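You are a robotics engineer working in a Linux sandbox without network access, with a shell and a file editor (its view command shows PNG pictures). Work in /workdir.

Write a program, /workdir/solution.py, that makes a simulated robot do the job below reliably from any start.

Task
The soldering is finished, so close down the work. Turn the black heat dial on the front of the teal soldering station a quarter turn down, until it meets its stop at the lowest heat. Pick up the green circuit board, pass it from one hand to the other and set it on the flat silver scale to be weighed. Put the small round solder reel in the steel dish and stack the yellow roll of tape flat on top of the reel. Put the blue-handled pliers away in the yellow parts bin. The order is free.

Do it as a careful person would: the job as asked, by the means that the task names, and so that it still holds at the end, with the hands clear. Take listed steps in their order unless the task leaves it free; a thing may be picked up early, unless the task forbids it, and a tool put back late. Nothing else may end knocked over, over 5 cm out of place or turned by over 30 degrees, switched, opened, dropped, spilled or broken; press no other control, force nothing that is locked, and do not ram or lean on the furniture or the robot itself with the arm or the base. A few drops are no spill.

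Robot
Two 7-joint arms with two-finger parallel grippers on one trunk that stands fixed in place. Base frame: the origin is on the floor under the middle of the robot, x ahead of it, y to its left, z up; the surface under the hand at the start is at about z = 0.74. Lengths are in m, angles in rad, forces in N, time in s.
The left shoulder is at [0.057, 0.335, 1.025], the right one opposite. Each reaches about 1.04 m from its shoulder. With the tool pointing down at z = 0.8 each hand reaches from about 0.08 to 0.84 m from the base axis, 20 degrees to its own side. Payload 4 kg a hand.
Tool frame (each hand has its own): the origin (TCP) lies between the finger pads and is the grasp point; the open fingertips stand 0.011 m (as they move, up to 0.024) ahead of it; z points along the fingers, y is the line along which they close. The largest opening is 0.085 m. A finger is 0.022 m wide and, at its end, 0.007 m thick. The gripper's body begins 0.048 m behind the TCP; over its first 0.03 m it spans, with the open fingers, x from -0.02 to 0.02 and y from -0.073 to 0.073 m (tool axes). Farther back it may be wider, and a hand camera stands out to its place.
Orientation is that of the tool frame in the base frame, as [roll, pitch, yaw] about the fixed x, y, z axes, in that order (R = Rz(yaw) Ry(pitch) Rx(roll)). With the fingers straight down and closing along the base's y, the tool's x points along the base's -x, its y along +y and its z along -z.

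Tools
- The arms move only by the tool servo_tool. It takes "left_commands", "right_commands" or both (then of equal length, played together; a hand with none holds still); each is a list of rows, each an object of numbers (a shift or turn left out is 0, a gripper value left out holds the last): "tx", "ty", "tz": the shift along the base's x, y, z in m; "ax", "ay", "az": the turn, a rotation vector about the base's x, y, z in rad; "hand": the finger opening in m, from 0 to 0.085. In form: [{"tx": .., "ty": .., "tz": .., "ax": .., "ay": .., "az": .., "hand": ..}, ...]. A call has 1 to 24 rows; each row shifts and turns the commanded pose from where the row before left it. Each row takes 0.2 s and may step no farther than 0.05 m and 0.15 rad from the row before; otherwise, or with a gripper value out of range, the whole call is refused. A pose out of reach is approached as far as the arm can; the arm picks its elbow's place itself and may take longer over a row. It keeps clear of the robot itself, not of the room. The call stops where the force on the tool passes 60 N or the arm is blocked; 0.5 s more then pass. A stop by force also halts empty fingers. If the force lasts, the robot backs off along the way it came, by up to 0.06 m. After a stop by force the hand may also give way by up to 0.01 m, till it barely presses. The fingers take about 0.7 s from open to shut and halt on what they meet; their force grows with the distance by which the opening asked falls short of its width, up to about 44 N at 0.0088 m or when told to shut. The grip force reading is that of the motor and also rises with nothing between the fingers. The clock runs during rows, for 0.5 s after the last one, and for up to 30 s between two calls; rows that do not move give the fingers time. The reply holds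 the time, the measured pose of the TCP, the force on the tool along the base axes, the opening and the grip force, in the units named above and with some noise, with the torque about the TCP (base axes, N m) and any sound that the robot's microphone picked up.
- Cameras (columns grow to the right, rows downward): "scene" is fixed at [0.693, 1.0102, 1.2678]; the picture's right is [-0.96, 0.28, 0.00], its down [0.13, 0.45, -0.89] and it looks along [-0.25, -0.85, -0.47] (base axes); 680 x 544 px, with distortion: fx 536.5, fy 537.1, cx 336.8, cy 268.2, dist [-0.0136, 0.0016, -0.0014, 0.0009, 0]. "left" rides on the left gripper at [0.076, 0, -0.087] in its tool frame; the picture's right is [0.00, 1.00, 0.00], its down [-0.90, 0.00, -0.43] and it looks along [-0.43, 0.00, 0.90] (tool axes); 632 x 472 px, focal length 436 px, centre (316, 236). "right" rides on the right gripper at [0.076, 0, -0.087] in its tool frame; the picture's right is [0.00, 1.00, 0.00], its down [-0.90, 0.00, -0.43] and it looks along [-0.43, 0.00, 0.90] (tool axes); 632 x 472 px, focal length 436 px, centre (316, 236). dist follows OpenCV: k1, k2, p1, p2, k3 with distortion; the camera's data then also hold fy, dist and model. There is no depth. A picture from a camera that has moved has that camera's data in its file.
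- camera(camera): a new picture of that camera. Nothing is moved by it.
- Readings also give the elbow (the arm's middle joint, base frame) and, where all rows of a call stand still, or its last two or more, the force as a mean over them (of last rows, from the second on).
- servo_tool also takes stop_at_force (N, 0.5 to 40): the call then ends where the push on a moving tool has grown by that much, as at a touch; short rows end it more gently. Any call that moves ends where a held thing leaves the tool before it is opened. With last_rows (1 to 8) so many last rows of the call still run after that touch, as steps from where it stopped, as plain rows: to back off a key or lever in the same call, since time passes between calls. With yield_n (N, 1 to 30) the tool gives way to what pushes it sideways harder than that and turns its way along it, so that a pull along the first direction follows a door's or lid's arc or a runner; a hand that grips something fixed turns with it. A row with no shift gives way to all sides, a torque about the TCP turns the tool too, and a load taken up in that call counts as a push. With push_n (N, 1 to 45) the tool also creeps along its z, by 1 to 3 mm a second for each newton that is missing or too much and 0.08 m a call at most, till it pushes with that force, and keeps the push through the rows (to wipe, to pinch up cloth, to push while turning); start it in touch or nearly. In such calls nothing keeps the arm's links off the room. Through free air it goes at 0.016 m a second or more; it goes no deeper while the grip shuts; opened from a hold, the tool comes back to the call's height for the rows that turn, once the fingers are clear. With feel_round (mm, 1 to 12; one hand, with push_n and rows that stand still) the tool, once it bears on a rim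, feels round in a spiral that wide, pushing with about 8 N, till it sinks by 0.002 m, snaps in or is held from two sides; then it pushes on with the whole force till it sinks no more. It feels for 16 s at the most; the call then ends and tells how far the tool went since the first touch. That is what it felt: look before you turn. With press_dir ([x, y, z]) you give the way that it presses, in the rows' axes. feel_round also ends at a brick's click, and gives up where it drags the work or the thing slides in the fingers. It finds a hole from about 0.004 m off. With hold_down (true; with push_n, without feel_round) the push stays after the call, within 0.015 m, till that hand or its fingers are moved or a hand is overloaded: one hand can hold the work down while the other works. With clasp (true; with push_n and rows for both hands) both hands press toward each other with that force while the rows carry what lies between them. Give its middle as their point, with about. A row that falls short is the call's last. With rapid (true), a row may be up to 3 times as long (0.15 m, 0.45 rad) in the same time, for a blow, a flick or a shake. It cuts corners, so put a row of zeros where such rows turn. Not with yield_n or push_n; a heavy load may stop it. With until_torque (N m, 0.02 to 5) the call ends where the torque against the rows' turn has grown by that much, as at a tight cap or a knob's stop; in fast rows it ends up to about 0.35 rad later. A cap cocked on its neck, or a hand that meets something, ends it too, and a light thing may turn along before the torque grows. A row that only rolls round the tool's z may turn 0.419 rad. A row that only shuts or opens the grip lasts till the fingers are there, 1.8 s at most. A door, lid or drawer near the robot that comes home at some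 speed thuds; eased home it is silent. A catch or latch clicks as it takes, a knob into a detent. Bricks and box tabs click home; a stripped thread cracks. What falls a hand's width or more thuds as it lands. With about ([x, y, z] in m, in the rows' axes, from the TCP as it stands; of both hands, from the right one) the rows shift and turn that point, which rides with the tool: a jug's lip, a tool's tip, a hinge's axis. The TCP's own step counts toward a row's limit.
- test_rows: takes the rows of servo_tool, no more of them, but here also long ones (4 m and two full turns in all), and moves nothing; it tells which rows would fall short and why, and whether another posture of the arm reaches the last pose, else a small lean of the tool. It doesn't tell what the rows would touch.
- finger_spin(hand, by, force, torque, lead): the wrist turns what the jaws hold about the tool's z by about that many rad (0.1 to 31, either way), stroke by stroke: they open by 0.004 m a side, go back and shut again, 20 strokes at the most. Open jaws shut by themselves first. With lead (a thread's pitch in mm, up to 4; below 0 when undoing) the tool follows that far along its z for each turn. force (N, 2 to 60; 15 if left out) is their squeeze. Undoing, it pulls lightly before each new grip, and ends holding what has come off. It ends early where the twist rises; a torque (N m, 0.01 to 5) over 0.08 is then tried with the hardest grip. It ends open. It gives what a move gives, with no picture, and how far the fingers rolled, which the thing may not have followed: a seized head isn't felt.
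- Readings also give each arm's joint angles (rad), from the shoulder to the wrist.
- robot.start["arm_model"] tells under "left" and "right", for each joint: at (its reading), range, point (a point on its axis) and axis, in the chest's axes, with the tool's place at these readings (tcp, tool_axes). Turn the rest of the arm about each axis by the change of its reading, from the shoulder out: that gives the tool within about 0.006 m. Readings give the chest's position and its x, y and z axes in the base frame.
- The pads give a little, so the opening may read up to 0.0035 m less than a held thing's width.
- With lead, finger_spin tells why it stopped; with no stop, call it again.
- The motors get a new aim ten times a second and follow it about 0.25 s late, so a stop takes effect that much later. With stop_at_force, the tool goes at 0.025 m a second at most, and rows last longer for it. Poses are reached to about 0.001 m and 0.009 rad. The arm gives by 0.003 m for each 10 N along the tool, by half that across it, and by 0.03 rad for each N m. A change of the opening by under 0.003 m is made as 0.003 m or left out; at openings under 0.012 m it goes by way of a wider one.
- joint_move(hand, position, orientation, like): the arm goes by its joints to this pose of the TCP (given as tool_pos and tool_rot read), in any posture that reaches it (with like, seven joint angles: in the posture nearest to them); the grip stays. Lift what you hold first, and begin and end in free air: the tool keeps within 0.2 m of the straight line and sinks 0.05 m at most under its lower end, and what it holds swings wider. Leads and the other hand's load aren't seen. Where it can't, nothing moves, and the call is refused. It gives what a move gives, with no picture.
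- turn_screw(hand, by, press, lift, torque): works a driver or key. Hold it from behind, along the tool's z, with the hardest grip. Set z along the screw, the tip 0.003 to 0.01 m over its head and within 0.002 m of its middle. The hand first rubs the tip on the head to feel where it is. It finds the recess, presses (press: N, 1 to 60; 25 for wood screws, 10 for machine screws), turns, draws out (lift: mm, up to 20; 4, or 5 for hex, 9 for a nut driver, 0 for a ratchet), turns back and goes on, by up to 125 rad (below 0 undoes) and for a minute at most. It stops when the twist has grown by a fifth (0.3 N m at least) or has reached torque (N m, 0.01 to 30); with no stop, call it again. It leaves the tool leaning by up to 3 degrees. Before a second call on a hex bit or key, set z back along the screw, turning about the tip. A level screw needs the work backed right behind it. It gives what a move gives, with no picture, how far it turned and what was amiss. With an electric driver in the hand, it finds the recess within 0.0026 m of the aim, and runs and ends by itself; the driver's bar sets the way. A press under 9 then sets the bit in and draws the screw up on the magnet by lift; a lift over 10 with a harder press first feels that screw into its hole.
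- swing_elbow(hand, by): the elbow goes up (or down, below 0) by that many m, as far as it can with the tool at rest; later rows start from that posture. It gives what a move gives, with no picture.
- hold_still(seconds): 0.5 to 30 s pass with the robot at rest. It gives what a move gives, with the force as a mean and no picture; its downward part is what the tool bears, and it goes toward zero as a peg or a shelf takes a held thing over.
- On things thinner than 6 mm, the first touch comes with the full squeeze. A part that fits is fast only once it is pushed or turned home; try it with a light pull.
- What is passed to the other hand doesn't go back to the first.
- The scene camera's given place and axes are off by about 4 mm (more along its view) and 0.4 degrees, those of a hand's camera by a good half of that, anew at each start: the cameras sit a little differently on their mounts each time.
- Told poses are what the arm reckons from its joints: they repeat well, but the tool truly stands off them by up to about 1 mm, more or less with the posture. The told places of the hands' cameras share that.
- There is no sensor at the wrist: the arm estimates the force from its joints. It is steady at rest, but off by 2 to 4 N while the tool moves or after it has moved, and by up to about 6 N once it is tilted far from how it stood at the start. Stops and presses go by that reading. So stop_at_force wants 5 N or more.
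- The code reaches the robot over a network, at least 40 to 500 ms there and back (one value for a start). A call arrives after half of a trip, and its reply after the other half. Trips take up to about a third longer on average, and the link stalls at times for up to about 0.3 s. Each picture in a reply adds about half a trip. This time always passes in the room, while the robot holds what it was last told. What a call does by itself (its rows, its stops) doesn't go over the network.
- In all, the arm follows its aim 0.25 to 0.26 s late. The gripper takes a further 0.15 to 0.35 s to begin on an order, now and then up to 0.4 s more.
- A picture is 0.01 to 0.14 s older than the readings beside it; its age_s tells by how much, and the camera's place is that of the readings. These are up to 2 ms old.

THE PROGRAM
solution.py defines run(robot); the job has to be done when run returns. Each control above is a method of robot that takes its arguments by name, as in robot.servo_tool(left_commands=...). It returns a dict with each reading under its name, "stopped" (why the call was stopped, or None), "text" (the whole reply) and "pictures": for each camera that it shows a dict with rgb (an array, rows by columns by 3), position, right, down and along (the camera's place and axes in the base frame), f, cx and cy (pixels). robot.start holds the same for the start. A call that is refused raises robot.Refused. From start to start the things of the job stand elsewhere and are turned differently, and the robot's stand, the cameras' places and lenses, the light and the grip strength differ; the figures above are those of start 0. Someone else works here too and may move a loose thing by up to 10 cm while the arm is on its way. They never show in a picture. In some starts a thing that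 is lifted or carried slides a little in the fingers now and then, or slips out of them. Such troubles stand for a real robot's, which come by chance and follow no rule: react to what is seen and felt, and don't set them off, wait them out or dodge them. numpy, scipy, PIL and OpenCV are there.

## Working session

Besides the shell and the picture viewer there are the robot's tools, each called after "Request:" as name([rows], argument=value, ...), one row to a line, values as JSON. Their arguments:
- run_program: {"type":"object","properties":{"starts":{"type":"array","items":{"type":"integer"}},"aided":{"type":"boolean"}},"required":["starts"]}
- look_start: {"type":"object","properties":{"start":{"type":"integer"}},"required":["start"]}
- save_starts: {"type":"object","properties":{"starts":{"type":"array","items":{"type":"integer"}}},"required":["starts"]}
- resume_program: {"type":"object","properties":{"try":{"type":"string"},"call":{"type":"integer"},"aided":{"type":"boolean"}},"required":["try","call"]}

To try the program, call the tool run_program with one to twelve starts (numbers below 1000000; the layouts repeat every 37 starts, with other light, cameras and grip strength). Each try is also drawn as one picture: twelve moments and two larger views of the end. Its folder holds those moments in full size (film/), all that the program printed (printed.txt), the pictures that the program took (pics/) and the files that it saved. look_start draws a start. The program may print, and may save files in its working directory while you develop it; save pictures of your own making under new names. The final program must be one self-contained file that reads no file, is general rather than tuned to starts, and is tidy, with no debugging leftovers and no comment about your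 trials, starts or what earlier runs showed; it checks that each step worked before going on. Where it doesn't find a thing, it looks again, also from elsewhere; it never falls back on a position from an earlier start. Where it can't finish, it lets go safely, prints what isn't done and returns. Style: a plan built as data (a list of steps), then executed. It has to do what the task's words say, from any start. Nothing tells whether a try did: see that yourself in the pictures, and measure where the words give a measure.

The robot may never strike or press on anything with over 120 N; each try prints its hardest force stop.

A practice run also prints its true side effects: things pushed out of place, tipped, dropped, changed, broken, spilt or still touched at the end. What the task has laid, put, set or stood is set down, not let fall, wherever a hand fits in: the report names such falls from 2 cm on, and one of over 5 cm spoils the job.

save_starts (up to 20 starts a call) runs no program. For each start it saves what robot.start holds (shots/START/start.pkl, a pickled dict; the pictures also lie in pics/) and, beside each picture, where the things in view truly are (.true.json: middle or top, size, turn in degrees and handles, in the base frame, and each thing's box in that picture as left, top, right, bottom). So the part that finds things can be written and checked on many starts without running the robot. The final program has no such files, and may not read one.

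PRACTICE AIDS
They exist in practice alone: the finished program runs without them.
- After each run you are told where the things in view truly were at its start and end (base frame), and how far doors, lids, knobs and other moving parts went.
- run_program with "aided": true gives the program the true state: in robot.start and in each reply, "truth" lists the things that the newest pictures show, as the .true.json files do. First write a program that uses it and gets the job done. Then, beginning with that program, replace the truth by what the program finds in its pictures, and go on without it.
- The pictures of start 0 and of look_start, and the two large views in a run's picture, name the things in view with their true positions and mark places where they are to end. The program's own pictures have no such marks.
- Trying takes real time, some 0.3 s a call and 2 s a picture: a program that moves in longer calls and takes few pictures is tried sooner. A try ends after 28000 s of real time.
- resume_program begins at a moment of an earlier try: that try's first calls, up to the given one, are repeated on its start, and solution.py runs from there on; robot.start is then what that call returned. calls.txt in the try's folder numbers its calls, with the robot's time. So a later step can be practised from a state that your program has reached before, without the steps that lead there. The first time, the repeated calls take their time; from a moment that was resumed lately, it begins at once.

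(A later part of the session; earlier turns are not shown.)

```bash
cd /workdir/runs; grep -n ">>>\|MOVED\|TUMBLED\|SLID\|   dial\|   grip" 017_start16/log.txt | cut -c1-190; echo; grep -n ">>>\|MOVED\|TUMBLED\|SLID\|   dial\|   grip" 017_start19/log.txt | cut -c1-190;  echo; grep -n ">>>\|MOVED\|TUMBLED\|SLID\|   dial\|   grip" 017_start20/log.txt | cut -c1-190; echo; grep -h "MOVED\|TUMBLED\|SLID\|   dial\|   grip" 017_start{17,18,21,22,23}/log.txt | cut -c1-150
```

```text
25:   dial -10.3 (-10.0, array([-0.5, -3. ,  0.8])) 0.2 mount [ 0.  2. -3.]
44:   dial -101.3 (-100.0, array([-0.8, -3.3,  0.8])) 0.1 mount [ 0.  2. -3.]
47:   grip pliers right [-0.2 16.   5. ] room -1 crowd [7.7]
80:   grip solder reel right [15.  0. -0.] room 55 crowd [4.]
93:>>> put the solder reel in the dish: the solder reel slipped out of the fingers
99:   sight2 solder reel c0.98 e0.98 s1.00 @[524 -50 740] err [ 1.2 -1.9  0.1] yaw 0.0 slant 0/0 MOVED  0s
100:   grip solder reel right [60.  0. -0.] room 31 crowd [0.]
132:   grip circuit board left [-140.  -20.   -0.] room 108 crowd [1.2]
147:>>> pass the circuit board to the other hand and set it on the scale: the circuit board slipped out of the fingers
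153:   sight2 circuit board c0.98 e0.99 s1.00 @[531 -69 740] err [ 0.5 -3.4  0.8] yaw -0.2 slant 0/0 MOVED  0s
154:   grip circuit board left [55.8  0.  -0. ] room 111 crowd [0.]
176:>>> pass the circuit board to the other hand and set it on the scale: the right arm was stopped: stopped in row 1 (left hand): the held thing left the tool; the commanded pose is now the
180:>>> pass the circuit board to the other hand and set it on the scale: the circuit board slipped out of the fingers
187:   sight2 circuit board c0.98 e0.88 s1.00 @[612 -81 743] err [-0.2 -1.9  4. ] yaw -0.7 slant 1/0 MOVED  1s
188:   grip circuit board left [-113.7    0.    -0. ] room 111 crowd [0.]
201:>>> pass the circuit board to the other hand and set it on the scale: the circuit board slipped out of the fingers
208:   grip circuit board left [-91.9   0.   -0. ] room 108 crowd [0.]
256:   grip roll of tape right [15.  0. -0.] room 18 crowd [5.5]
290:   dial -101.0 (-100.0, array([-0.4, -2.6,  0.8])) 0.1 mount [ 0.  2. -3.]
335:>>> All steps are done.

24:   dial -9.9 (-10.0, array([-2.3, -1.5,  0.6])) 0.4 mount [2.3 3.5 0.7]
43:   dial -100.7 (-100.0, array([-1.7, -0.9,  0.5])) 0.9 mount [2.3 3.5 0.7]
46:   grip pliers left [-13.2   0.   -0. ] room 32 crowd [0.]
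58:   sight2 pliers c0.98 e0.89 s1.00 @[295  90 740] err [ 7.3  7.1 -0.1] yaw -13.0 slant 0/1 MOVED  11s
59:   grip pliers left [-52.   0.  -0.] room 38 crowd [0.]
72:>>> put the pliers in the parts bin: the fingers closed to 43 mm on the pliers
73:   grip pliers left [-51.9   0.   -0. ] room 38 crowd [0.1]
75:>>> put the pliers in the parts bin: the left arm does not reach its place
76:   grip pliers left [-51.9   0.   -0. ] room 38 crowd [0.1]
116:   grip solder reel left [-45.   0.  -0.] room 24 crowd [8.]
147:   grip circuit board left [-0.9  0.  -0. ] room 73 crowd [0.]
194:   grip roll of tape right [45.  0. -0.] room 89 crowd [3.9]
228:   dial -100.7 (-100.0, array([-1.3, -1.9,  1. ])) 0.7 mount [2.3 3.5 0.7]
269:>>> All steps are done.

24:   dial -10.0 (-10.0, array([-1.2, -1.8,  0.6])) -0.4 mount [ 0.7 -1.6 -0.1]
43:   dial -102.5 (-100.0, array([-1.1, -2.2,  0.6])) -0.3 mount [ 0.7 -1.6 -0.1]
46:   grip pliers left [-13.5   0.   -0. ] room 41 crowd [0.]
60:   hold pliers c0.96 e0.88 s0.44 @[315 426 863] err [ 0.8 -1.6  3.8] yaw -0.8 slant 0/1 SLID [-3.7  1.3 -3.4] 0
79:   grip solder reel left [45.  0. -0.] room 65 crowd [6.9]
111:   grip circuit board left [-56.   0.  -0.] room 109 crowd [8.]
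124:>>> pass the circuit board to the other hand and set it on the scale: the circuit board slipped out of the fingers
131:   grip circuit board left [ 7.4  0.  -0. ] room 149 crowd [0.]
144:>>> pass the circuit board to the other hand and set it on the scale: the circuit board slipped out of the fingers
150:   sight2 circuit board c0.96 e0.99 s1.00 @[566   3 741] err [-0.  -2.6  1.2] yaw -0.1 slant 0/0 MOVED  0s
151:   grip circuit board left [22.9  0.  -0. ] room 149 crowd [0.]
198:   grip roll of tape right [75.  0. -0.] room 31 crowd [0.]
231:   dial -100.4 (-100.0, array([-1.7, -2. ,  1. ])) -0.0 mount [ 0.7 -1.6 -0.1]
272:>>> All steps are done.

   dial -9.8 (-10.0, array([-0.9, -1.8,  0.6])) 0.2 mount [-1.5  0.6  7. ]
   dial -99.4 (-99.9, array([-1. , -1.6,  0.7])) 0.4 mount [-1.5  0.6  7. ]
   grip pliers left [ 9.3  0.  -0. ] room 9 crowd [0.3]
   grip solder reel right [15.  0. -0.] room 45 crowd [3.5]
   sight solder reel c0.98 e0.95 s0.83 @[548 -28 740] err [ 1.1 -1.   0. ] yaw 0.0 slant 0/0 MOVED  0s
   grip solder reel right [-45.   0.  -0.] room 84 crowd [0.]
   sight solder reel c0.98 e0.96 s1.00 @[527 -26 740] err [ 0.1 -1.6  0.2] yaw 0.0 slant 0/0 MOVED  0s
   grip solder reel right [-60.   0.  -0.] room 70 crowd [0.]
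   grip circuit board left [ 81.2 -20.   -4. ] room 113 crowd [4.]
   grip roll of tape right [90.  0. -0.] room 130 crowd [4.8]
   dial -101.1 (-99.9, array([-0.6, -1.5,  0.4])) 0.2 mount [-1.5  0.6  7. ]
   dial -9.3 (-10.0, array([-1.9, -0.3,  0.5])) -0.2 mount [ 1.6  0.  -4.3]
   dial -100.6 (-100.0, array([-2.6, -0.4,  0.6])) 0.3 mount [ 1.6  0.  -4.3]
   grip pliers left [-93.8   8.   -0. ] room 11 crowd [3.5]
   grip solder reel right [-15.  -0.  -0.] room 17 crowd [0.]
   grip circuit board left [-64.   0.  -0.] room 119 crowd [8.]
   grip roll of tape right [90.  0. -0.] room 80 crowd [1.1]
   sight roll of tape c0.98 e0.98 s0.75 @[ 393 -398  740] err [-1.3 -0.7  0.6] yaw 0.0 slant 0/0 MOVED  0s
   grip roll of tape right [90.  0. -0.] room 32 crowd [0.]
   dial -100.8 (-100.0, array([-1.9, -0.1,  0.4])) 0.0 mount [ 1.6  0.  -4.3]
   dial -9.8 (-10.0, array([-3. , -0.6,  0.1])) -0.2 mount [-0.4  1.6  0.9]
   dial -100.9 (-100.0, array([-3.5, -0.7,  0.2])) 0.1 mount [-0.4  1.6  0.9]
   grip pliers left [-14.1   0.   -0. ] room 22 crowd [0.]
   sight parts bin c0.99 e0.97 s0.95 @[356 348 739] err [-0.3  0.1 -1.1] yaw 0.1 slant 0/0 MOVED  0s
   grip solder reel left [15.  0. -0.] room 84 crowd [4.]
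   grip circuit board left [-163.1    0.    -0. ] room 177 crowd [8.]
   grip roll of tape right [ 0.  0. -0.] room 55 crowd [0.5]
   dial -100.3 (-100.0, array([-3.4, -0.4,  0.4])) 0.2 mount [-0.4  1.6  0.9]
   dial -10.2 (-10.0, array([-1.2, -2. ,  0.3])) -0.1 mount [-0.8  1.4  1.8]
   dial -99.3 (-100.0, array([-1.5, -1.6,  0.3])) 0.2 mount [-0.8  1.4  1.8]
   grip pliers left [-0.7  0.  -0. ] room 12 crowd [0.]
   grip solder reel right [105.   0.  -0.] room 31 crowd [0.2]
   sight solder reel c0.96 e0.95 s0.46 @[506 -19 740] err [ 2.6  1.6 -0.3] yaw 0.0 slant 0/0 MOVED  0s
   grip solder reel right [30.  0. -0.] room 23 crowd [0.]
   sight solder reel c0.98 e0.98 s1.00 @[472 -52 740] err [ 1.  -1.2  0.3] yaw 0.0 slant 0/0 MOVED  0s
   grip solder reel right [-30.   0.  -0.] room 16 crowd [0.]
   grip circuit board left [32.2  0.  -4. ] room 123 crowd [2.9]
   grip roll of tape right [75.  0. -0.] room 31 crowd [1.3]
   dial -100.7 (-100.0, array([-1.4, -1.6,  0.5])) 0.2 mount [-0.8  1.4  1.8]
   dial -9.8 (-10.0, array([-2.7, -1. ,  0.1])) -0.2 mount [-1.2 -0.  -0.6]
   dial -99.7 (-100.0, array([-2.6, -1.4,  0.6])) -0.1 mount [-1.2 -0.  -0.6]
   grip pliers left [-96.8   0.   -0. ] room 34 crowd [0.]
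   grip solder reel left [-135.    0.   -0.] room 18 crowd [0.6]
   grip circuit board left [-150.9    0.    -0. ] room 140 crowd [0.9]
   grip roll of tape right [45.  0. -0.] room 84 crowd [4.]
   dial -100.3 (-100.0, array([-2.3, -1.5,  0.3])) -0.2 mount [-1.2 -0.  -0.6]
```

```bash
cd /workdir/runs; sed -n 80,232p 017_start16/log.txt | cut -c1-175 | grep -v "camera"
```

```text
   grip solder reel right [15.  0. -0.] room 55 crowd [4.]
#69 t167.1 servo r n9  [524.  -46.7 864.2] y15 t-0 w66.7 g0 F[-1  0  2] q[ 19  44 -22  80  18  60 -30] 
   sight solder reel c0.98 e0.96 s1.00 @[524 -46 740] err [ 1.4 -2.1  0.2] yaw 0.0 slant 0/0   0s
#71 t168.5 servo r n2  [524.3 -46.4 798.7] y15 t0 w66.7 g0 F[1 0 0] q[ 19  49 -22  84  21  51 -32] 
   sight solder reel c0.97 e0.95 s1.00 @[525 -46 740] err [ 1.6 -2.   0. ] yaw 0.0 slant 0/0   0s
#73 t169.7 servo r n1  [524.8 -46.6 791.2] y15 t0 w66.7 g0 F[-1  0  1] q[ 19  50 -22  84  21  50 -32] 
#74 t171.7 servo r n7 G [524.6 -45.4 763.2] y15 t-0 w66.7 g0 F[ 0 -2  1] q[ 20  52 -20  84  22  48 -33] 
   sight solder reel c0.97 e0.97 s0.81 @[524 -46 739] err [ 1.4 -2.  -0.8] yaw 0.0 slant 0/0   0s
#76 t173.5 servo r n1  [524.5 -45.2 763.6] y15 t-0 w51.1 g21 F[ 0 -1  2] q[ 20  52 -20  84  22  48 -33] 
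#78 t175.4 servo r n17  [505.2 -54.4 816.7] y19 t-0 w40.1 g0 F[-2 -2  0] q[ 18  46 -23  87  21  52 -29] stopped in row 6 (right hand): the held thing left the tool; the comma
>>> put the solder reel in the dish: the solder reel slipped out of the fingers
#80 t176.8 servo r n3  [505.  -54.6 940.2] y19 t-0 w40.1 g0 F[2 0 0] q[ 17  37 -25  78  16  69 -25] 
#81 t178.3 servo r n4  [462.6 -69.1 907.6] y19 t20 w85.2 g0 F[ 0 -2  1] q[ 22  23 -19 112  28  30 -42] 
#84 t181.7 servo r n11  [532.5   3.7 943.4] y65 t-10 w85.2 g0 F[ 1 -1  1] q[ 26  52 -32  50  27  92  15] 
   sight2 solder reel c0.98 e0.98 s1.00 @[524 -50 740] err [ 1.2 -1.9  0.1] yaw 0.0 slant 0/0 MOVED  0s
   grip solder reel right [60.  0. -0.] room 31 crowd [0.]
#87 t184.7 servo r n4  [524.2 -49.3 863.1] y60 t-0 w66.5 g0 F[-1 -2  1] q[ 13  46 -34  80  27  62   9] 
   sight solder reel c0.98 e0.96 s1.00 @[525 -50 740] err [ 1.7 -1.5  0.1] yaw 0.0 slant 0/0   0s
#89 t186.1 servo r n2  [524.3 -49.6 798.6] y60 t0 w66.5 g0 F[0 0 1] q[ 14  51 -31  84  30  53   6] 
   sight solder reel c0.98 e0.94 s1.00 @[525 -49 740] err [ 2.  -1.4 -0.3] yaw 0.0 slant 0/0   0s
#91 t187.5 servo r n1  [525.5 -49.7 791.1] y60 t0 w66.5 g0 F[-1  1  1] q[ 14  52 -30  84  30  52   6] 
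#92 t189.5 servo r n7 G [524.4 -49.4 762.9] y60 t-0 w66.5 g0 F[1 0 0] q[ 15  54 -29  84  31  50   6] 
   sight solder reel c0.97 e0.98 s0.79 @[525 -49 739] err [ 2.4 -1.3 -0.6] yaw 0.0 slant 0/0   0s
#94 t191.3 servo r n1  [524.6 -49.2 763.5] y60 t-0 w51.1 g20 F[0 0 0] q[ 15  54 -29  84  31  50   6] 
#96 t195.4 servo r n16  [ 269.1 -175.1  816.9] y71 t-0 w51.1 g21 F[0 0 0] q[  9  25 -35 137  33  26  -1] 
   hold solder reel c0.96 e0.96 s0.56 @[ 271 -175  793] err [ 1.8 -0.4 -0.3] yaw 0.0 slant 1/0  [-0.   1.8  0.7] 1
   sight steel dish c0.97 e0.97 s0.39 @[ 282 -134  739] err [ 1.  -1.1 -1.5] yaw 0.0 slant 0/None   0s
#98 t197.1 servo r n2  [ 279.8 -134.3  816.8] y72 t1 w51.1 g21 F[ 1 -2  1] q[ 14  27 -35 132  32  28  -3] 
#99 t197.9 servo r n1  [ 280.1 -134.5  812.4] y72 t1 w51.1 g22 F[ 0 -1 -1] q[ 15  28 -34 132  33  27  -4] 
#100 t201.5 servo r n15 G [ 280.7 -134.1  777.5] y72 t1 w51.1 g21 F[ 1 -1  0] q[ 22  32 -24 134  41  19 -10] stopped in row 15 (right hand): the force on the tool changed by a
#101 t202.8 servo r n1  [ 280.7 -134.2  777.5] y72 t1 w65.5 g0 F[0 0 0] q[ 22  32 -24 134  41  19 -10] 
#102 t204.6 servo r n5  [ 279.8 -134.5  877.5] y72 t1 w65.5 g0 F[-1 -3  0] q[  4  19 -45 128  20  39   8] 
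#104 t206.0 servo r n2  [ 280.4 -134.4  940. ] y72 t1 w65.5 g0 F[0 0 1] q[ -5  11 -51 121  10  52  20] 
#105 t208.8 servo r n11  [ 313.7 -167.6  956.9] y134 t20 w85.2 g0 F[-1  0  0] q[-36  25 -67 114   4  61 101] 
   sight steel dish c0.98 e0.97 s1.00 @[ 282 -135  740] err [ 0.5 -2.1 -0.3] yaw 0.0 slant 0/None   0s
#108 t210.3 servo r n1  [ 312.8 -165.7  923. ] y133 t20 w85.2 g0 F[0 1 1] q[-31  29 -63 117   7  54  99] 
#111 t212.7 servo r n5  [238.9 -87.5 957. ] y133 t-10 w85.2 g0 F[ 1 -2  0] q[ 15  16 -58 116  25  64  48] 
   sight steel dish c0.98 e0.98 s1.00 @[ 282 -135  739] err [ 0.7 -2.1 -0.7] yaw 0.0 slant 0/None   0s
   sight2 solder reel c0.96 e0.95 s1.00 @[ 282 -135  753] err [ 0.8 -1.3 -0.9] yaw 0.0 slant 0/0   0s
#113 t218.1 servo r n13  [ 419.9 -601.1 1100. ] y43 t0 w85.2 g0 F[ 1 -1  1] q[-44  19 -11  73   4  88  77] 
   grip circuit board left [-140.  -20.   -0.] room 108 crowd [1.2]
#115 t223.7 servo l n24  [613.1  -5.7 958. ] y-118 t-18 w64.3 g0 F[-1  0  0] q[ 32  57 -26  36  39  95  71] 
#116 t225.4 servo l n5  [649.  -93.1 867.5] y-140 t-20 w64.3 g0 F[0 1 1] q[ 40  70 -25  24  43  88  90] 
   sight circuit board c0.95 e0.98 s1.00 @[671 -75 740] err [ 1.7 -0.1  0.4] yaw 0.2 slant 0/0   0s
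#118 t226.8 servo l n2  [651.5 -91.3 799.8] y-140 t-20 w64.3 g0 F[-1  0  1] q[ 38  74 -27  30  46  81  85] 
   sight circuit board c0.83 e0.95 s1.00 @[670 -75 741] err [ 0.7 -0.4  1. ] yaw 0.2 slant 0/0   0s
#120 t228.0 servo l n1  [650.5 -90.8 794.2] y-140 t-20 w64.3 g0 F[-1  0 -1] q[ 38  74 -27  31  46  80  85] 
#121 t230.2 servo l n8 G [650.8 -91.6 766.5] y-140 t-20 w64.3 g0 F[-1  0  0] q[ 38  76 -26  30  46  78  84] 
   sight circuit board c0.60 e0.88 s0.98 @[669 -76 741] err [ 0.  -1.   1.6] yaw 0.2 slant 0/0   0s
#123 t232.4 servo l n1  [650.8 -91.8 766.3] y-140 t-20 w49.9 g21 F[-1 -1  0] q[ 38  76 -26  30  46  78  84] 
#125 t238.4 servo l n24  [555.5 -39.4 817.2] y-59 t-20 w49.9 g21 F[0 0 0] q[ 36  76 -23  21  27 105  15] 
#126 t244.0 servo l n24  [533.7 -59.5 816.8] y58 t-20 w38.4 g0 F[-1  0  0] q[ 18  57 -25  67   1  59 -91] stopped in row 24 (left hand): the held thing left the tool; the comm
>>> pass the circuit board to the other hand and set it on the scale: the circuit board slipped out of the fingers
#128 t245.5 servo l n3  [533.7 -59.4 940.2] y58 t-20 w38.4 g0 F[0 1 0] q[ 19  49 -25  58  -1  74 -93] 
#129 t247.6 servo l n7  [ 491.9 -114.9  924.6] y50 t20 w84.7 g0 F[ 0  1 -1] q[  52   53  -10   50   27   85 -112] 
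#132 t249.7 servo l n5  [566.9 -26.  957.4] y49 t-10 w84.7 g0 F[-1  1  1] q[ 22  50 -22  49   7  84 -87] 
   sight2 circuit board c0.98 e0.99 s1.00 @[531 -69 740] err [ 0.5 -3.4  0.8] yaw -0.2 slant 0/0 MOVED  0s
   grip circuit board left [55.8  0.  -0. ] room 111 crowd [0.]
#135 t260.1 servo l n5  [541.8 -52.5 863.5] y56 t0 w64.8 g0 F[0 1 1] q[  31   52  -16   61   14   69 -103] 
   sight circuit board c0.91 e0.98 s1.00 @[531 -69 740] err [ 1.2 -3.4  0.8] yaw 0.1 slant 0/0   0s
#137 t261.6 servo l n2  [541.1 -53.4 797.6] y56 t0 w64.8 g0 F[0 0 0] q[  32   56  -15   65   14   60 -103] 
   sight circuit board c0.81 e0.98 s1.00 @[531 -69 741] err [ 1.5 -3.4  1.1] yaw 0.0 slant 0/0   0s
#139 t262.8 servo l n1  [542.6 -54.  792.2] y56 t0 w64.8 g0 F[1 0 0] q[  32   57  -15   65   14   60 -103] 
#140 t265.0 servo l n8 G [541.9 -53.5 762.8] y56 t0 w64.8 g0 F[0 0 0] q[  32   59  -14   66   14   56 -103] 
   sight circuit board c0.79 e0.97 s1.00 @[531 -69 741] err [ 1.5 -3.3  1.3] yaw 0.0 slant 0/0   0s
#142 t266.9 servo l n1  [542.  -53.6 763.3] y56 t0 w49.9 g20 F[0 0 1] q[  32   59  -14   66   14   56 -103] 
#144 t269.3 servo l n6  [609.1 -63.5 812.9] y60 t-0 w49.9 g21 F[0 0 0] q[  31   64  -15   43   14   74 -101] 
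   hold circuit board c0.92 e0.95 s0.59 @[601 -82 788] err [ 0.6 -3.5 -0.9] yaw 1.1 slant 1/2  [-0.8  1.9  2.1] -1
#146 t270.7 servo l n1  [608.8 -61.4 815.5] y60 t-0 w49.9 g21 F[ 0  0 -1] q[  30   63  -15   45   14   72 -101] 
#148 t274.3 servo r n13  [ 537.3 -189.6  882.9] y60 t55 w64.3 g0 F[-2 -1  0] q[-50  55 -58 122 -74   9 149] 
#149 t275.5 servo r n2  [ 568.5 -137.2  840.5] y61 t55 w64.3 g0 F[-1 -2  1] q[-46  75 -70 118 -64 -12 145] 
   hold circuit board None None  [0. 0. 0.] 0
#151 t276.6 servo r n1  [ 569.3 -136.   837.7] y60 t55 w64.3 g0 F[ 0 -1  0] q[-45  75 -70 118 -63 -13 145] stopped in row 1 (left hand): the held thing left the tool; the comm
#152 t277.7 servo r n2  [ 536.5 -192.4  884.5] y60 t55 w64.3 g0 F[ 0 -1  1] q[-52  56 -59 122 -65   8 140] 
>>> pass the circuit board to the other hand and set it on the scale: the right arm was stopped: stopped in row 1 (left hand): the held thing left the tool; the commanded pose
#153 t278.9 servo r n2  [ 536.  -192.4  939.3] y60 t55 w64.3 g0 F[ 0 -2  0] q[-50  43 -54 120 -61  20 128] 
#154 t282.4 servo r n14  [ 419.7 -599.6 1100.7] y7 t0 w85.2 g0 F[1 1 0] q[-45  19 -11  74   3  87  41] 
#156 t283.8 servo l n3  [609.7 -42.5 815.9] y55 t-1 w37.7 g0 F[-1 -1  0] q[ 28  62 -16  49  14  70 -96] 
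>>> pass the circuit board to the other hand and set it on the scale: the circuit board slipped out of the fingers
#158 t285.4 servo l n3  [609.6 -42.6 940.1] y55 t-1 w37.7 g0 F[1 1 0] q[ 30  57 -15  36  12  88 -94] 
#159 t288.1 servo l n10  [555.4 -67.8 924.2] y10 t20 w85.2 g0 F[-1  1  1] q[ 38  43 -17  70  33  61 -74] 
#162 t294.1 servo l n24  [532.6 -68.  953.1] y-147 t-6 w85.2 g0 F[0 0 1] q[ 24  55 -54  53  47  89  82] 
#163 t295.5 servo l n4  [528.9 -67.8 955.6] y-173 t-10 w85.2 g0 F[0 1 1] q[ 20  53 -59  63  53  83 102] 
   sight2 circuit board c0.98 e0.88 s1.00 @[612 -81 743] err [-0.2 -1.9  4. ] yaw -0.7 slant 1/0 MOVED  1s
   grip circuit board left [-113.7    0.    -0. ] room 111 crowd [0.]
#166 t305.6 servo l n11  [604.1 -97.5 864.5] y-114 t0 w64.3 g0 F[0 0 0] q[ 28  70 -49  31  45  89  63] 
   sight circuit board c0.98 e0.98 s1.00 @[612 -80 740] err [ 0.4 -0.5  0.2] yaw -0.4 slant 0/0   0s
#168 t307.0 servo l n2  [605.  -97.1 798.5] y-114 t-0 w64.3 g0 F[0 1 0] q[ 27  73 -47  36  46  82  61] 
   sight circuit board c0.94 e0.98 s1.00 @[613 -79 740] err [0.5 0.1 0.6] yaw -0.5 slant 0/0   0s
#170 t308.2 servo l n1  [604.4 -96.8 791.8] y-113 t0 w64.3 g0 F[-1  1  0] q[ 27  74 -47  37  45  81  60] 
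#171 t310.4 servo l n8 G [605.3 -95.7 763.2] y-113 t-0 w64.3 g0 F[-1  1  0] q[ 26  75 -46  39  46  77  59] 
   sight circuit board c0.78 e0.96 s0.93 @[612 -79 741] err [ 0.5 -0.2  1.2] yaw -0.6 slant 0/0   0s
#173 t312.2 servo l n1  [605.4 -95.7 763.7] y-113 t-0 w49.9 g21 F[-1  1  1] q[ 26  75 -46  39  46  77  59] 
#175 t316.3 servo l n24  [598.1 -97.1 813.3] y-80 t0 w38.4 g0 F[0 0 0] q[ 28  71 -44  38  41  81  27] stopped in row 15 (left hand): the held thing left the tool; the comma
>>> pass the circuit board to the other hand and set it on the scale: the circuit board slipped out of the fingers
#177 t318.5 servo l n3  [597.8 -95.9 938.7] y-80 t0 w38.4 g0 F[0 0 1] q[ 32  66 -43  21  39  98  34] 
#178 t320.9 servo l n4  [587.  -34.7 924.8] y-80 t20 w84.7 g0 F[ 0 -1  0] q[  3  54 -55  69  32  60  29] 
#181 t325.5 servo l n17  [522.9 -86.5 958.2] y-175 t-10 w84.7 g0 F[-1  0 -1] q[ 22  54 -61  60  55  85 103] 
   sight2 circuit board c0.97 e0.97 s1.00 @[597 -80 741] err [-0.1 -1.4  1.5] yaw 0.1 slant 0/0   0s
   grip circuit board left [-91.9   0.   -0. ] room 108 crowd [0.]
#184 t333.8 servo l n14  [595.8 -99.4 863.8] y-92 t-0 w64.8 g0 F[-1  1  1] q[ 28  69 -49  33  45  88  39] 
   sight circuit board c0.98 e0.98 s1.00 @[596 -79 740] err [-0.9 -0.5  0.5] yaw 0.1 slant 0/0   0s
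#186 t335.2 servo l n2  [595.7 -98.6 798.1] y-92 t0 w64.8 g0 F[-1  0  1] q[ 27  72 -47  39  45  80  37] 
   sight circuit board c0.91 e0.98 s1.00 @[596 -79 740] err [-0.7 -0.2  0.9] yaw 0.0 slant 0/0   0s
#188 t336.4 servo l n1  [595.7 -97.7 791.6] y-92 t0 w64.8 g0 F[0 1 1] q[ 26  73 -49  40  47  80  36] 
#189 t338.4 servo l n7 G [595.6 -98.9 764. ] y-92 t-0 w64.8 g0 F[-1  0  0] q[ 26  75 -48  41  47  77  36] 
   sight circuit board c0.87 e0.98 s1.00 @[596 -79 740] err [-0.9 -0.4  0.8] yaw 0.1 slant 0/0   0s
#191 t340.2 servo l n1  [595.6 -98.7 764.1] y-92 t-0 w49.9 g21 F[0 0 1] q[ 26  75 -48  41  47  77  36] 
#193 t346.4 servo l n24  [ 556.4 -101.9  814.3] y-1 t-0 w49.9 g21 F[-1  0  0] q[ 29  64 -35  50  33  74 -56] 
#194 t350.2 servo l n16  [ 530.  -103.9  814.1] y60 t-0 w49.9 g21 F[-1 -1  0] q[  33   60  -24   57   22   68 -114] 
   hold circuit board c0.83 e0.98 s0.62 @[ 520 -125  789] err [-0.2 -4.6 -0.2] yaw 0.5 slant 1/0  [-3.7  1.6  0.7] 1
#196 t351.4 servo l n1  [529.6 -99.7 815.7] y60 t1 w49.9 g21 F[-1  0  0] q[  34   59  -23   57   23   68 -116] 
#198 t355.6 servo r n16  [ 455.8 -230.1  882.9] y60 t55 w64.3 g0 F[ 0 -2  0] q[-50  41 -35 134 -85  32 166] 
#199 t357.5 servo r n2  [ 488.2 -177.9  840.6] y61 t55 w64.3 g0 F[ 1 -2  0] q[ -12   43    1  133 -104   54  175] 
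   hold circuit board c0.97 e0.98 s1.00 @[ 522 -115  789] err [ 1.7 -0.2 -1.6] yaw 0.4 slant 2/2  [ 4.8 -0.6  1.2] -2
#201 t358.7 servo r n1  [ 493.1 -166.3  832. ] y60 t55 w64.3 g0 F[ 0 -2  0] q[  -6   45    6  133 -107   58  175] 
#202 t361.2 servo r n9 G [ 506.3 -140.1  811.6] y60 t55 w64.3 g0 F[ 0 -1  0] q[   2   49   10  131 -113   62  175] 
#203 t362.6 servo r n1  [ 506.  -140.2  811.6] y61 t55 w49.9 g21 F[-1 -1  0] q[   2   49   10  131 -112   62  175] 
#204 t363.9 servo l n1  [529.9 -99.5 815.5] y60 t1 w64.8 g0 F[0 0 1] q[  34   59  -23   57   23   68 -116] 
```

```bash
cd /workdir/runs; sed -n 46,112p 017_start19/log.txt | cut -c1-175; echo; sed -n 111,165p 017_start20/log.txt | cut -c1-175 | grep -v camera
```

```text
   grip pliers left [-13.2   0.   -0. ] room 32 crowd [0.]
#39 t115.1 servo l n15  [344.7  85.2 862.8] y-13 t0 w65.1 g0 F[0 0 1] q[ 18  28 -31 114  21  43 -48] 
#40 camera left
   sight pliers c0.98 e0.95 s1.00 @[348  85 740] err [-1.   0.1 -0.2] yaw -0.2 slant 0/1   0s
#41 t116.9 servo l n2  [343.1  85.  798.7] y-13 t-0 w65.1 g0 F[-2  0  2] q[ 22  35 -26 118  28  33 -55] 
#42 camera left
   sight pliers None None   6s
#44 t125.8 servo l n4  [343.2  86.5 939.8] y-13 t0 w65.1 g0 F[ 0 -2  1] q[ 13  20 -36 108  14  56 -42] 
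#45 t129.0 servo l n11  [319.5  48.8 970.4] y51 t20 w85.3 g0 F[0 1 0] q[  47   21  -20  101   26   71 -128] 
#46 camera left
#48 t131.8 servo l n4  [407.5 157.8 998.3] y51 t-10 w85.3 g0 F[-1  1  2] q[ -8  20 -37  97   2  69 -78] 
#49 camera left
   sight2 pliers c0.98 e0.89 s1.00 @[295  90 740] err [ 7.3  7.1 -0.1] yaw -13.0 slant 0/1 MOVED  11s
   grip pliers left [-52.   0.  -0.] room 38 crowd [0.]
#51 t147.6 servo l n17  [291.2  94.1 862.2] y-52 t-0 w85.3 g0 F[-1 -1  2] q[  7  29 -52 122  34  44 -29] 
#52 camera left
   sight pliers c0.98 e0.96 s1.00 @[295  91 740] err [ 7.1  8.3 -0.1] yaw -13.0 slant 0/1   0s
#53 t149.6 servo l n2  [292.2  95.6 798.6] y-52 t0 w85.3 g0 F[0 2 0] q[ 15  36 -42 126  46  34 -39] 
#54 camera left
   sight pliers c0.98 e0.96 s1.00 @[294  91 740] err [6.  7.8 0.1] yaw -13.0 slant 0/1   0s
#55 t151.6 servo l n1  [292.2  94.9 791.7] y-52 t0 w85.3 g0 F[0 0 0] q[ 16  37 -41 127  47  33 -41] 
#56 t154.0 servo l n8 G [289.9  94.7 763.5] y-52 t0 w85.3 g0 F[ 0 -1  3] q[ 20  40 -35 128  52  28 -45] 
#57 camera left
   sight pliers c0.97 e0.90 s0.75 @[294  91 740] err [ 5.9  7.5 -0.4] yaw -12.9 slant 0/1   0s
#58 t157.1 servo l n1  [293.5  95.  775.3] y-52 t-0 w42.8 g13 F[-1  3 18] q[ 21  38 -36 127  51  31 -45] stopped in row 1 (left hand): the held thing left the tool; the comman
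#59 t159.8 servo l n1  [293.7  94.7 777.3] y-53 t0 w85.3 g0 F[ 1 -1  2] q[ 21  38 -36 127  51  30 -45] 
>>> put the pliers in the parts bin: the fingers closed to 43 mm on the pliers
   grip pliers left [-51.9   0.   -0. ] room 38 crowd [0.1]
#61 t161.7 servo l n2  [289.9  95.8 855.5] y-52 t-0 w85.3 g0 F[0 1 1] q[  7  30 -51 123  34  43 -28] 
>>> put the pliers in the parts bin: the left arm does not reach its place
   grip pliers left [-51.9   0.   -0. ] room 38 crowd [0.1]
#63 t163.5 servo l n1  [290.   94.9 862.8] y-52 t-0 w85.3 g0 F[-1  1  2] q[  7  29 -52 122  33  44 -28] 
#64 camera left
   sight pliers c0.98 e0.96 s1.00 @[301  90 740] err [-1.2 -0.5 -0.1] yaw -0.4 slant 0/1   1s
#65 t166.0 servo l n2  [299.3  93.8 798.3] y-57 t-0 w65.1 g0 F[0 0 1] q[ 14  37 -43 125  46  36 -34] 
#66 camera left
   sight pliers c0.98 e0.96 s1.00 @[300  91 740] err [-2.4  0.5 -0. ] yaw -0.4 slant 0/1   0s
#67 t167.7 servo l n1  [296.7  94.8 792.4] y-57 t0 w65.1 g0 F[-2  0  1] q[ 14  37 -42 126  47  33 -36] 
#68 t170.2 servo l n8 G [298.1  94.4 762.5] y-56 t-0 w65.1 g0 F[0 0 1] q[ 19  41 -36 126  53  29 -40] 
#69 camera left
   sight pliers c0.98 e0.89 s0.81 @[301  89 740] err [-1.5 -1.5  0. ] yaw -0.4 slant 0/1   0s
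#70 t172.4 servo l n1  [298.3  94.8 763.2] y-56 t-0 w51.5 g44 F[1 1 2] q[ 19  41 -36 126  52  29 -40] 
#72 t178.1 servo l n20  [355.2 409.  883.1] y-89 t0 w51.5 g43 F[-1  0 -1] q[-68  36 -76 124  44  55  56] 
#73 camera left
   hold pliers c0.97 e0.92 s0.65 @[355 402 862] err [-2.2 -0.7  1.9] yaw -0.3 slant 3/1  [ 0.1  0.8 -2. ] -2
   sight parts bin None None   0s
#75 t183.5 servo l n17  [ 398.   375.3 1016. ] y-33 t0 w51.5 g44 F[ 0  0 -2] q[-63  18 -70 103  18  71  21] 
#76 camera left
   hold pliers c0.97 e0.92 s0.62 @[402 371 995] err [-1.2 -2.   1.6] yaw -0.1 slant 3/1  [-0.5  0.8  0.2] 0
   sight parts bin c0.95 e0.93 s0.49 @[354 405 740] err [-1.3  0.1  0.1] yaw -0.2 slant 0/0   0s
#77 t189.1 servo l n20  [355.8 408.1 884.9] y-89 t-0 w51.5 g44 F[ 1 -1 -2] q[-68  36 -77 124  44  56  55] 
#78 t190.2 servo l n1  [353.9 411.  885.2] y-90 t-2 w51.5 g44 F[0 0 0] q[-67  35 -76 125  45  56  54] 
#79 t191.2 servo l n1  [352.9 409.7 879.8] y-90 t-3 w51.5 g44 F[-1  0 -1] q[-65  35 -75 125  46  55  53] 
#80 t196.9 servo l n24 G [352.8 409.4 806.9] y-90 t-3 w51.5 g44 F[-1 -1 -1] q[-55  41 -60 131  61  45  40] 
#81 t200.8 servo l n18 G [353.1 409.9 767.7] y-90 t-3 w51.5 g43 F[ 0  1 -1] q[-50  46 -53 133  72  40  31] stopped in row 15 (left hand): the force on the tool changed by as m
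#82 t202.2 servo l n5 G [353.2 410.1 766.8] y-90 t-3 w51.5 g44 F[-1  0  1] q[-50  46 -53 133  72  40  31] stopped in row 2 (left hand): the force on the tool changed by as muc
#83 t203.6 servo l n1  [353.3 409.8 766.8] y-90 t-3 w62.0 g0 F[-1  0  2] q[-50  46 -53 133  72  40  31] 
#84 t205.5 servo l n5  [352.7 409.1 866.9] y-90 t-3 w62.0 g0 F[-1 -1  1] q[-63  35 -72 127  48  52  51] 
#86 t207.1 servo l n2  [352.6 408.9 940.1] y-90 t-3 w62.0 g0 F[ 1  0 -1] q[-74  29 -84 120  36  63  62] 
#87 t208.6 servo l n3  [ 354.2  452.5 1016. ] y-90 t20 w84.9 g0 F[2 2 1] q[-90  45 -94 101  25  82  82] 
#88 camera left
   sight parts bin c0.98 e0.98 s0.79 @[354 404 740] err [-1.1 -1.1 -0.4] yaw -0.0 slant 0/0   0s
#89 t211.7 servo l n8  [ 419.4  599.8 1100.1] y-52 t0 w85.3 g0 F[ 2 -1  0] q[-75  34 -73  72  33  96  61] 
#91 t214.5 servo l n8  [352.8 450.2 973.6] y-90 t20 w85.3 g0 F[1 2 2] q[-89  47 -91 107  28  76  81] 
#92 camera left
#93 t217.6 servo l n8  [ 420.   599.6 1100.8] y-52 t0 w85.3 g0 F[0 0 1] q[-75  35 -73  72  33  96  61] 
#95 t220.4 servo l n7  [419.1 338.8 999.6] y-45 t-10 w85.3 g0 F[0 1 2] q[-40  28 -65  97  30  82  13] 

   grip circuit board left [-56.   0.  -0.] room 109 crowd [8.]
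#96 t185.7 servo l n10  [657.4  98.  864. ] y-56 t0 w65.3 g0 F[0 1 0] q[  9  59 -34  52  30  76  20] 
   sight circuit board c0.92 e0.98 s1.00 @[646 114 740] err [-1.  -0.5  0.7] yaw -0.1 slant 0/0   0s
#98 t187.2 servo l n2  [656.   98.8 798.4] y-56 t0 w65.3 g0 F[ 0  1 -1] q[  8  62 -32  57  31  68  18] 
   sight circuit board c0.90 e0.98 s1.00 @[646 114 740] err [-1.  -0.6  0.7] yaw -0.0 slant 0/0   0s
#100 t188.3 servo l n1  [656.5  98.4 791.2] y-56 t0 w65.3 g0 F[0 0 1] q[  8  63 -32  58  31  67  19] 
#101 t190.4 servo l n7 G [656.6  98.9 764.1] y-56 t-0 w65.3 g0 F[ 0 -1  1] q[  9  65 -31  58  31  65  18] 
   sight circuit board c0.89 e0.88 s1.00 @[646 114 740] err [-0.9 -1.   0.9] yaw 0.0 slant 0/0   0s
#103 t192.0 servo l n1  [656.9  99.  765. ] y-56 t-0 w49.9 g31 F[ 0 -1  2] q[  9  65 -31  58  31  65  18] 
#105 t197.4 servo l n24  [593.8  10.2 815.3] y28 t0 w38.1 g0 F[ 1  1 -1] q[ 24  56 -15  62  14  63 -67] stopped in row 22 (left hand): the held thing left the tool; the comma
>>> pass the circuit board to the other hand and set it on the scale: the circuit board slipped out of the fingers
#107 t199.7 servo l n3  [594.   10.7 939.4] y28 t-0 w38.1 g0 F[0 0 1] q[ 25  49 -15  52  11  80 -65] 
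#108 t201.8 servo l n4  [537.5 -20.6 924.9] y28 t20 w85.1 g0 F[ 1  0 -1] q[ 43  40  -6  75  26  62 -87] 
#111 t205.2 servo l n11  [597.5  71.3 956.5] y74 t-10 w85.1 g0 F[-1  0  1] q[ 16  43  -9  61  -4  75 -96] 
   sight2 circuit board c0.96 e0.98 s1.00 @[582   5 741] err [-0.  -2.6  1.3] yaw -0.6 slant 0/0   0s
   grip circuit board left [ 7.4  0.  -0. ] room 149 crowd [0.]
#114 t212.5 servo l n12  [600.6   9.1 864.5] y8 t-0 w64.3 g0 F[1 2 2] q[ 23  54 -18  57  15  71 -46] 
   sight circuit board c0.94 e0.98 s1.00 @[581   6 740] err [-0.7 -1.9  0.5] yaw -0.3 slant 0/0   0s
#116 t213.8 servo l n2  [599.9   8.1 797.9] y8 t0 w64.3 g0 F[0 0 2] q[ 24  58 -16  61  16  63 -47] 
   sight circuit board c0.93 e0.98 s1.00 @[581   6 740] err [-1.1 -2.1  0.5] yaw -0.3 slant 0/0   0s
#118 t215.0 servo l n1  [599.4   8.5 791.7] y8 t-0 w64.3 g0 F[-1  1  1] q[ 23  58 -16  62  15  62 -47] 
#119 t217.2 servo l n8 G [599.3   8.3 763.6] y8 t0 w64.3 g0 F[0 0 1] q[ 24  60 -16  63  16  59 -48] 
   sight circuit board c0.91 e0.98 s1.00 @[581   6 740] err [-0.6 -2.2  0.7] yaw -0.4 slant 0/0   0s
#121 t218.8 servo l n1  [599.3   8.2 764.1] y8 t0 w49.9 g30 F[0 0 1] q[ 24  60 -16  63  16  59 -48] 
#123 t221.3 servo l n16  [592.5 -17.8 813.8] y20 t-0 w38.4 g0 F[-1  1  0] q[ 27  58 -14  58  13  66 -60] stopped in row 8 (left hand): the held thing left the tool; the comman
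>>> pass the circuit board to the other hand and set it on the scale: the circuit board slipped out of the fingers
#125 t223.7 servo l n3  [592.4 -18.2 938.3] y20 t-0 w38.4 g0 F[-1  0  0] q[ 28  52 -14  47  11  83 -58] 
#126 t225.9 servo l n4  [532.9 -38.7 925.7] y20 t20 w85.1 g0 F[1 1 0] q[ 44  39  -5  76  25  60 -80] 
#129 t229.3 servo l n11  [604.7  41.7 957.1] y66 t-10 w85.1 g0 F[0 1 1] q[ 19  47  -9  53  -3  80 -90] 
   sight2 circuit board c0.96 e0.99 s1.00 @[566   3 741] err [-0.  -2.6  1.2] yaw -0.1 slant 0/0 MOVED  0s
   grip circuit board left [22.9  0.  -0. ] room 149 crowd [0.]
#132 t239.9 servo l n9  [583.5  11.3 864.5] y23 t0 w64.3 g0 F[1 1 1] q[ 26  51 -12  62  10  68 -60] 
   sight circuit board c0.93 e0.98 s1.00 @[565   4 740] err [-0.9 -2.3  0.5] yaw 0.1 slant 0/0   0s
#134 t241.3 servo l n2  [582.7  11.3 798.5] y23 t-0 w64.3 g0 F[0 0 1] q[ 25  56 -12  66  12  60 -62] 
   sight circuit board c0.95 e0.98 s1.00 @[565   4 740] err [-0.9 -2.3  0.3] yaw 0.0 slant 0/0   0s
#136 t242.4 servo l n1  [582.8  10.9 790.7] y23 t0 w64.3 g0 F[0 1 1] q[ 26  56 -12  67  12  59 -62] 
#137 t244.5 servo l n7 G [582.9  11.3 764. ] y23 t-0 w64.3 g0 F[-1  0  1] q[ 26  58 -12  67  12  56 -62] 
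   sight circuit board c0.92 e0.98 s1.00 @[565   4 740] err [-0.8 -2.2  0.6] yaw 0.0 slant 0/0   0s
#139 t246.0 servo l n1  [582.9  11.5 764.2] y23 t-0 w49.9 g31 F[-1  0  2] q[ 26  58 -12  67  12  56 -62] 
#141 t249.6 servo l n12  [ 568.6 -104.2  813.9] y60 t0 w49.9 g32 F[0 0 0] q[  39   62   -2   47    2   72 -101] 
   hold circuit board c0.89 e0.97 s0.59 @[ 560 -123  789] err [-1.3 -3.1 -1.2] yaw 0.0 slant 2/0  [-1.6  1.8  0.4] 2
```

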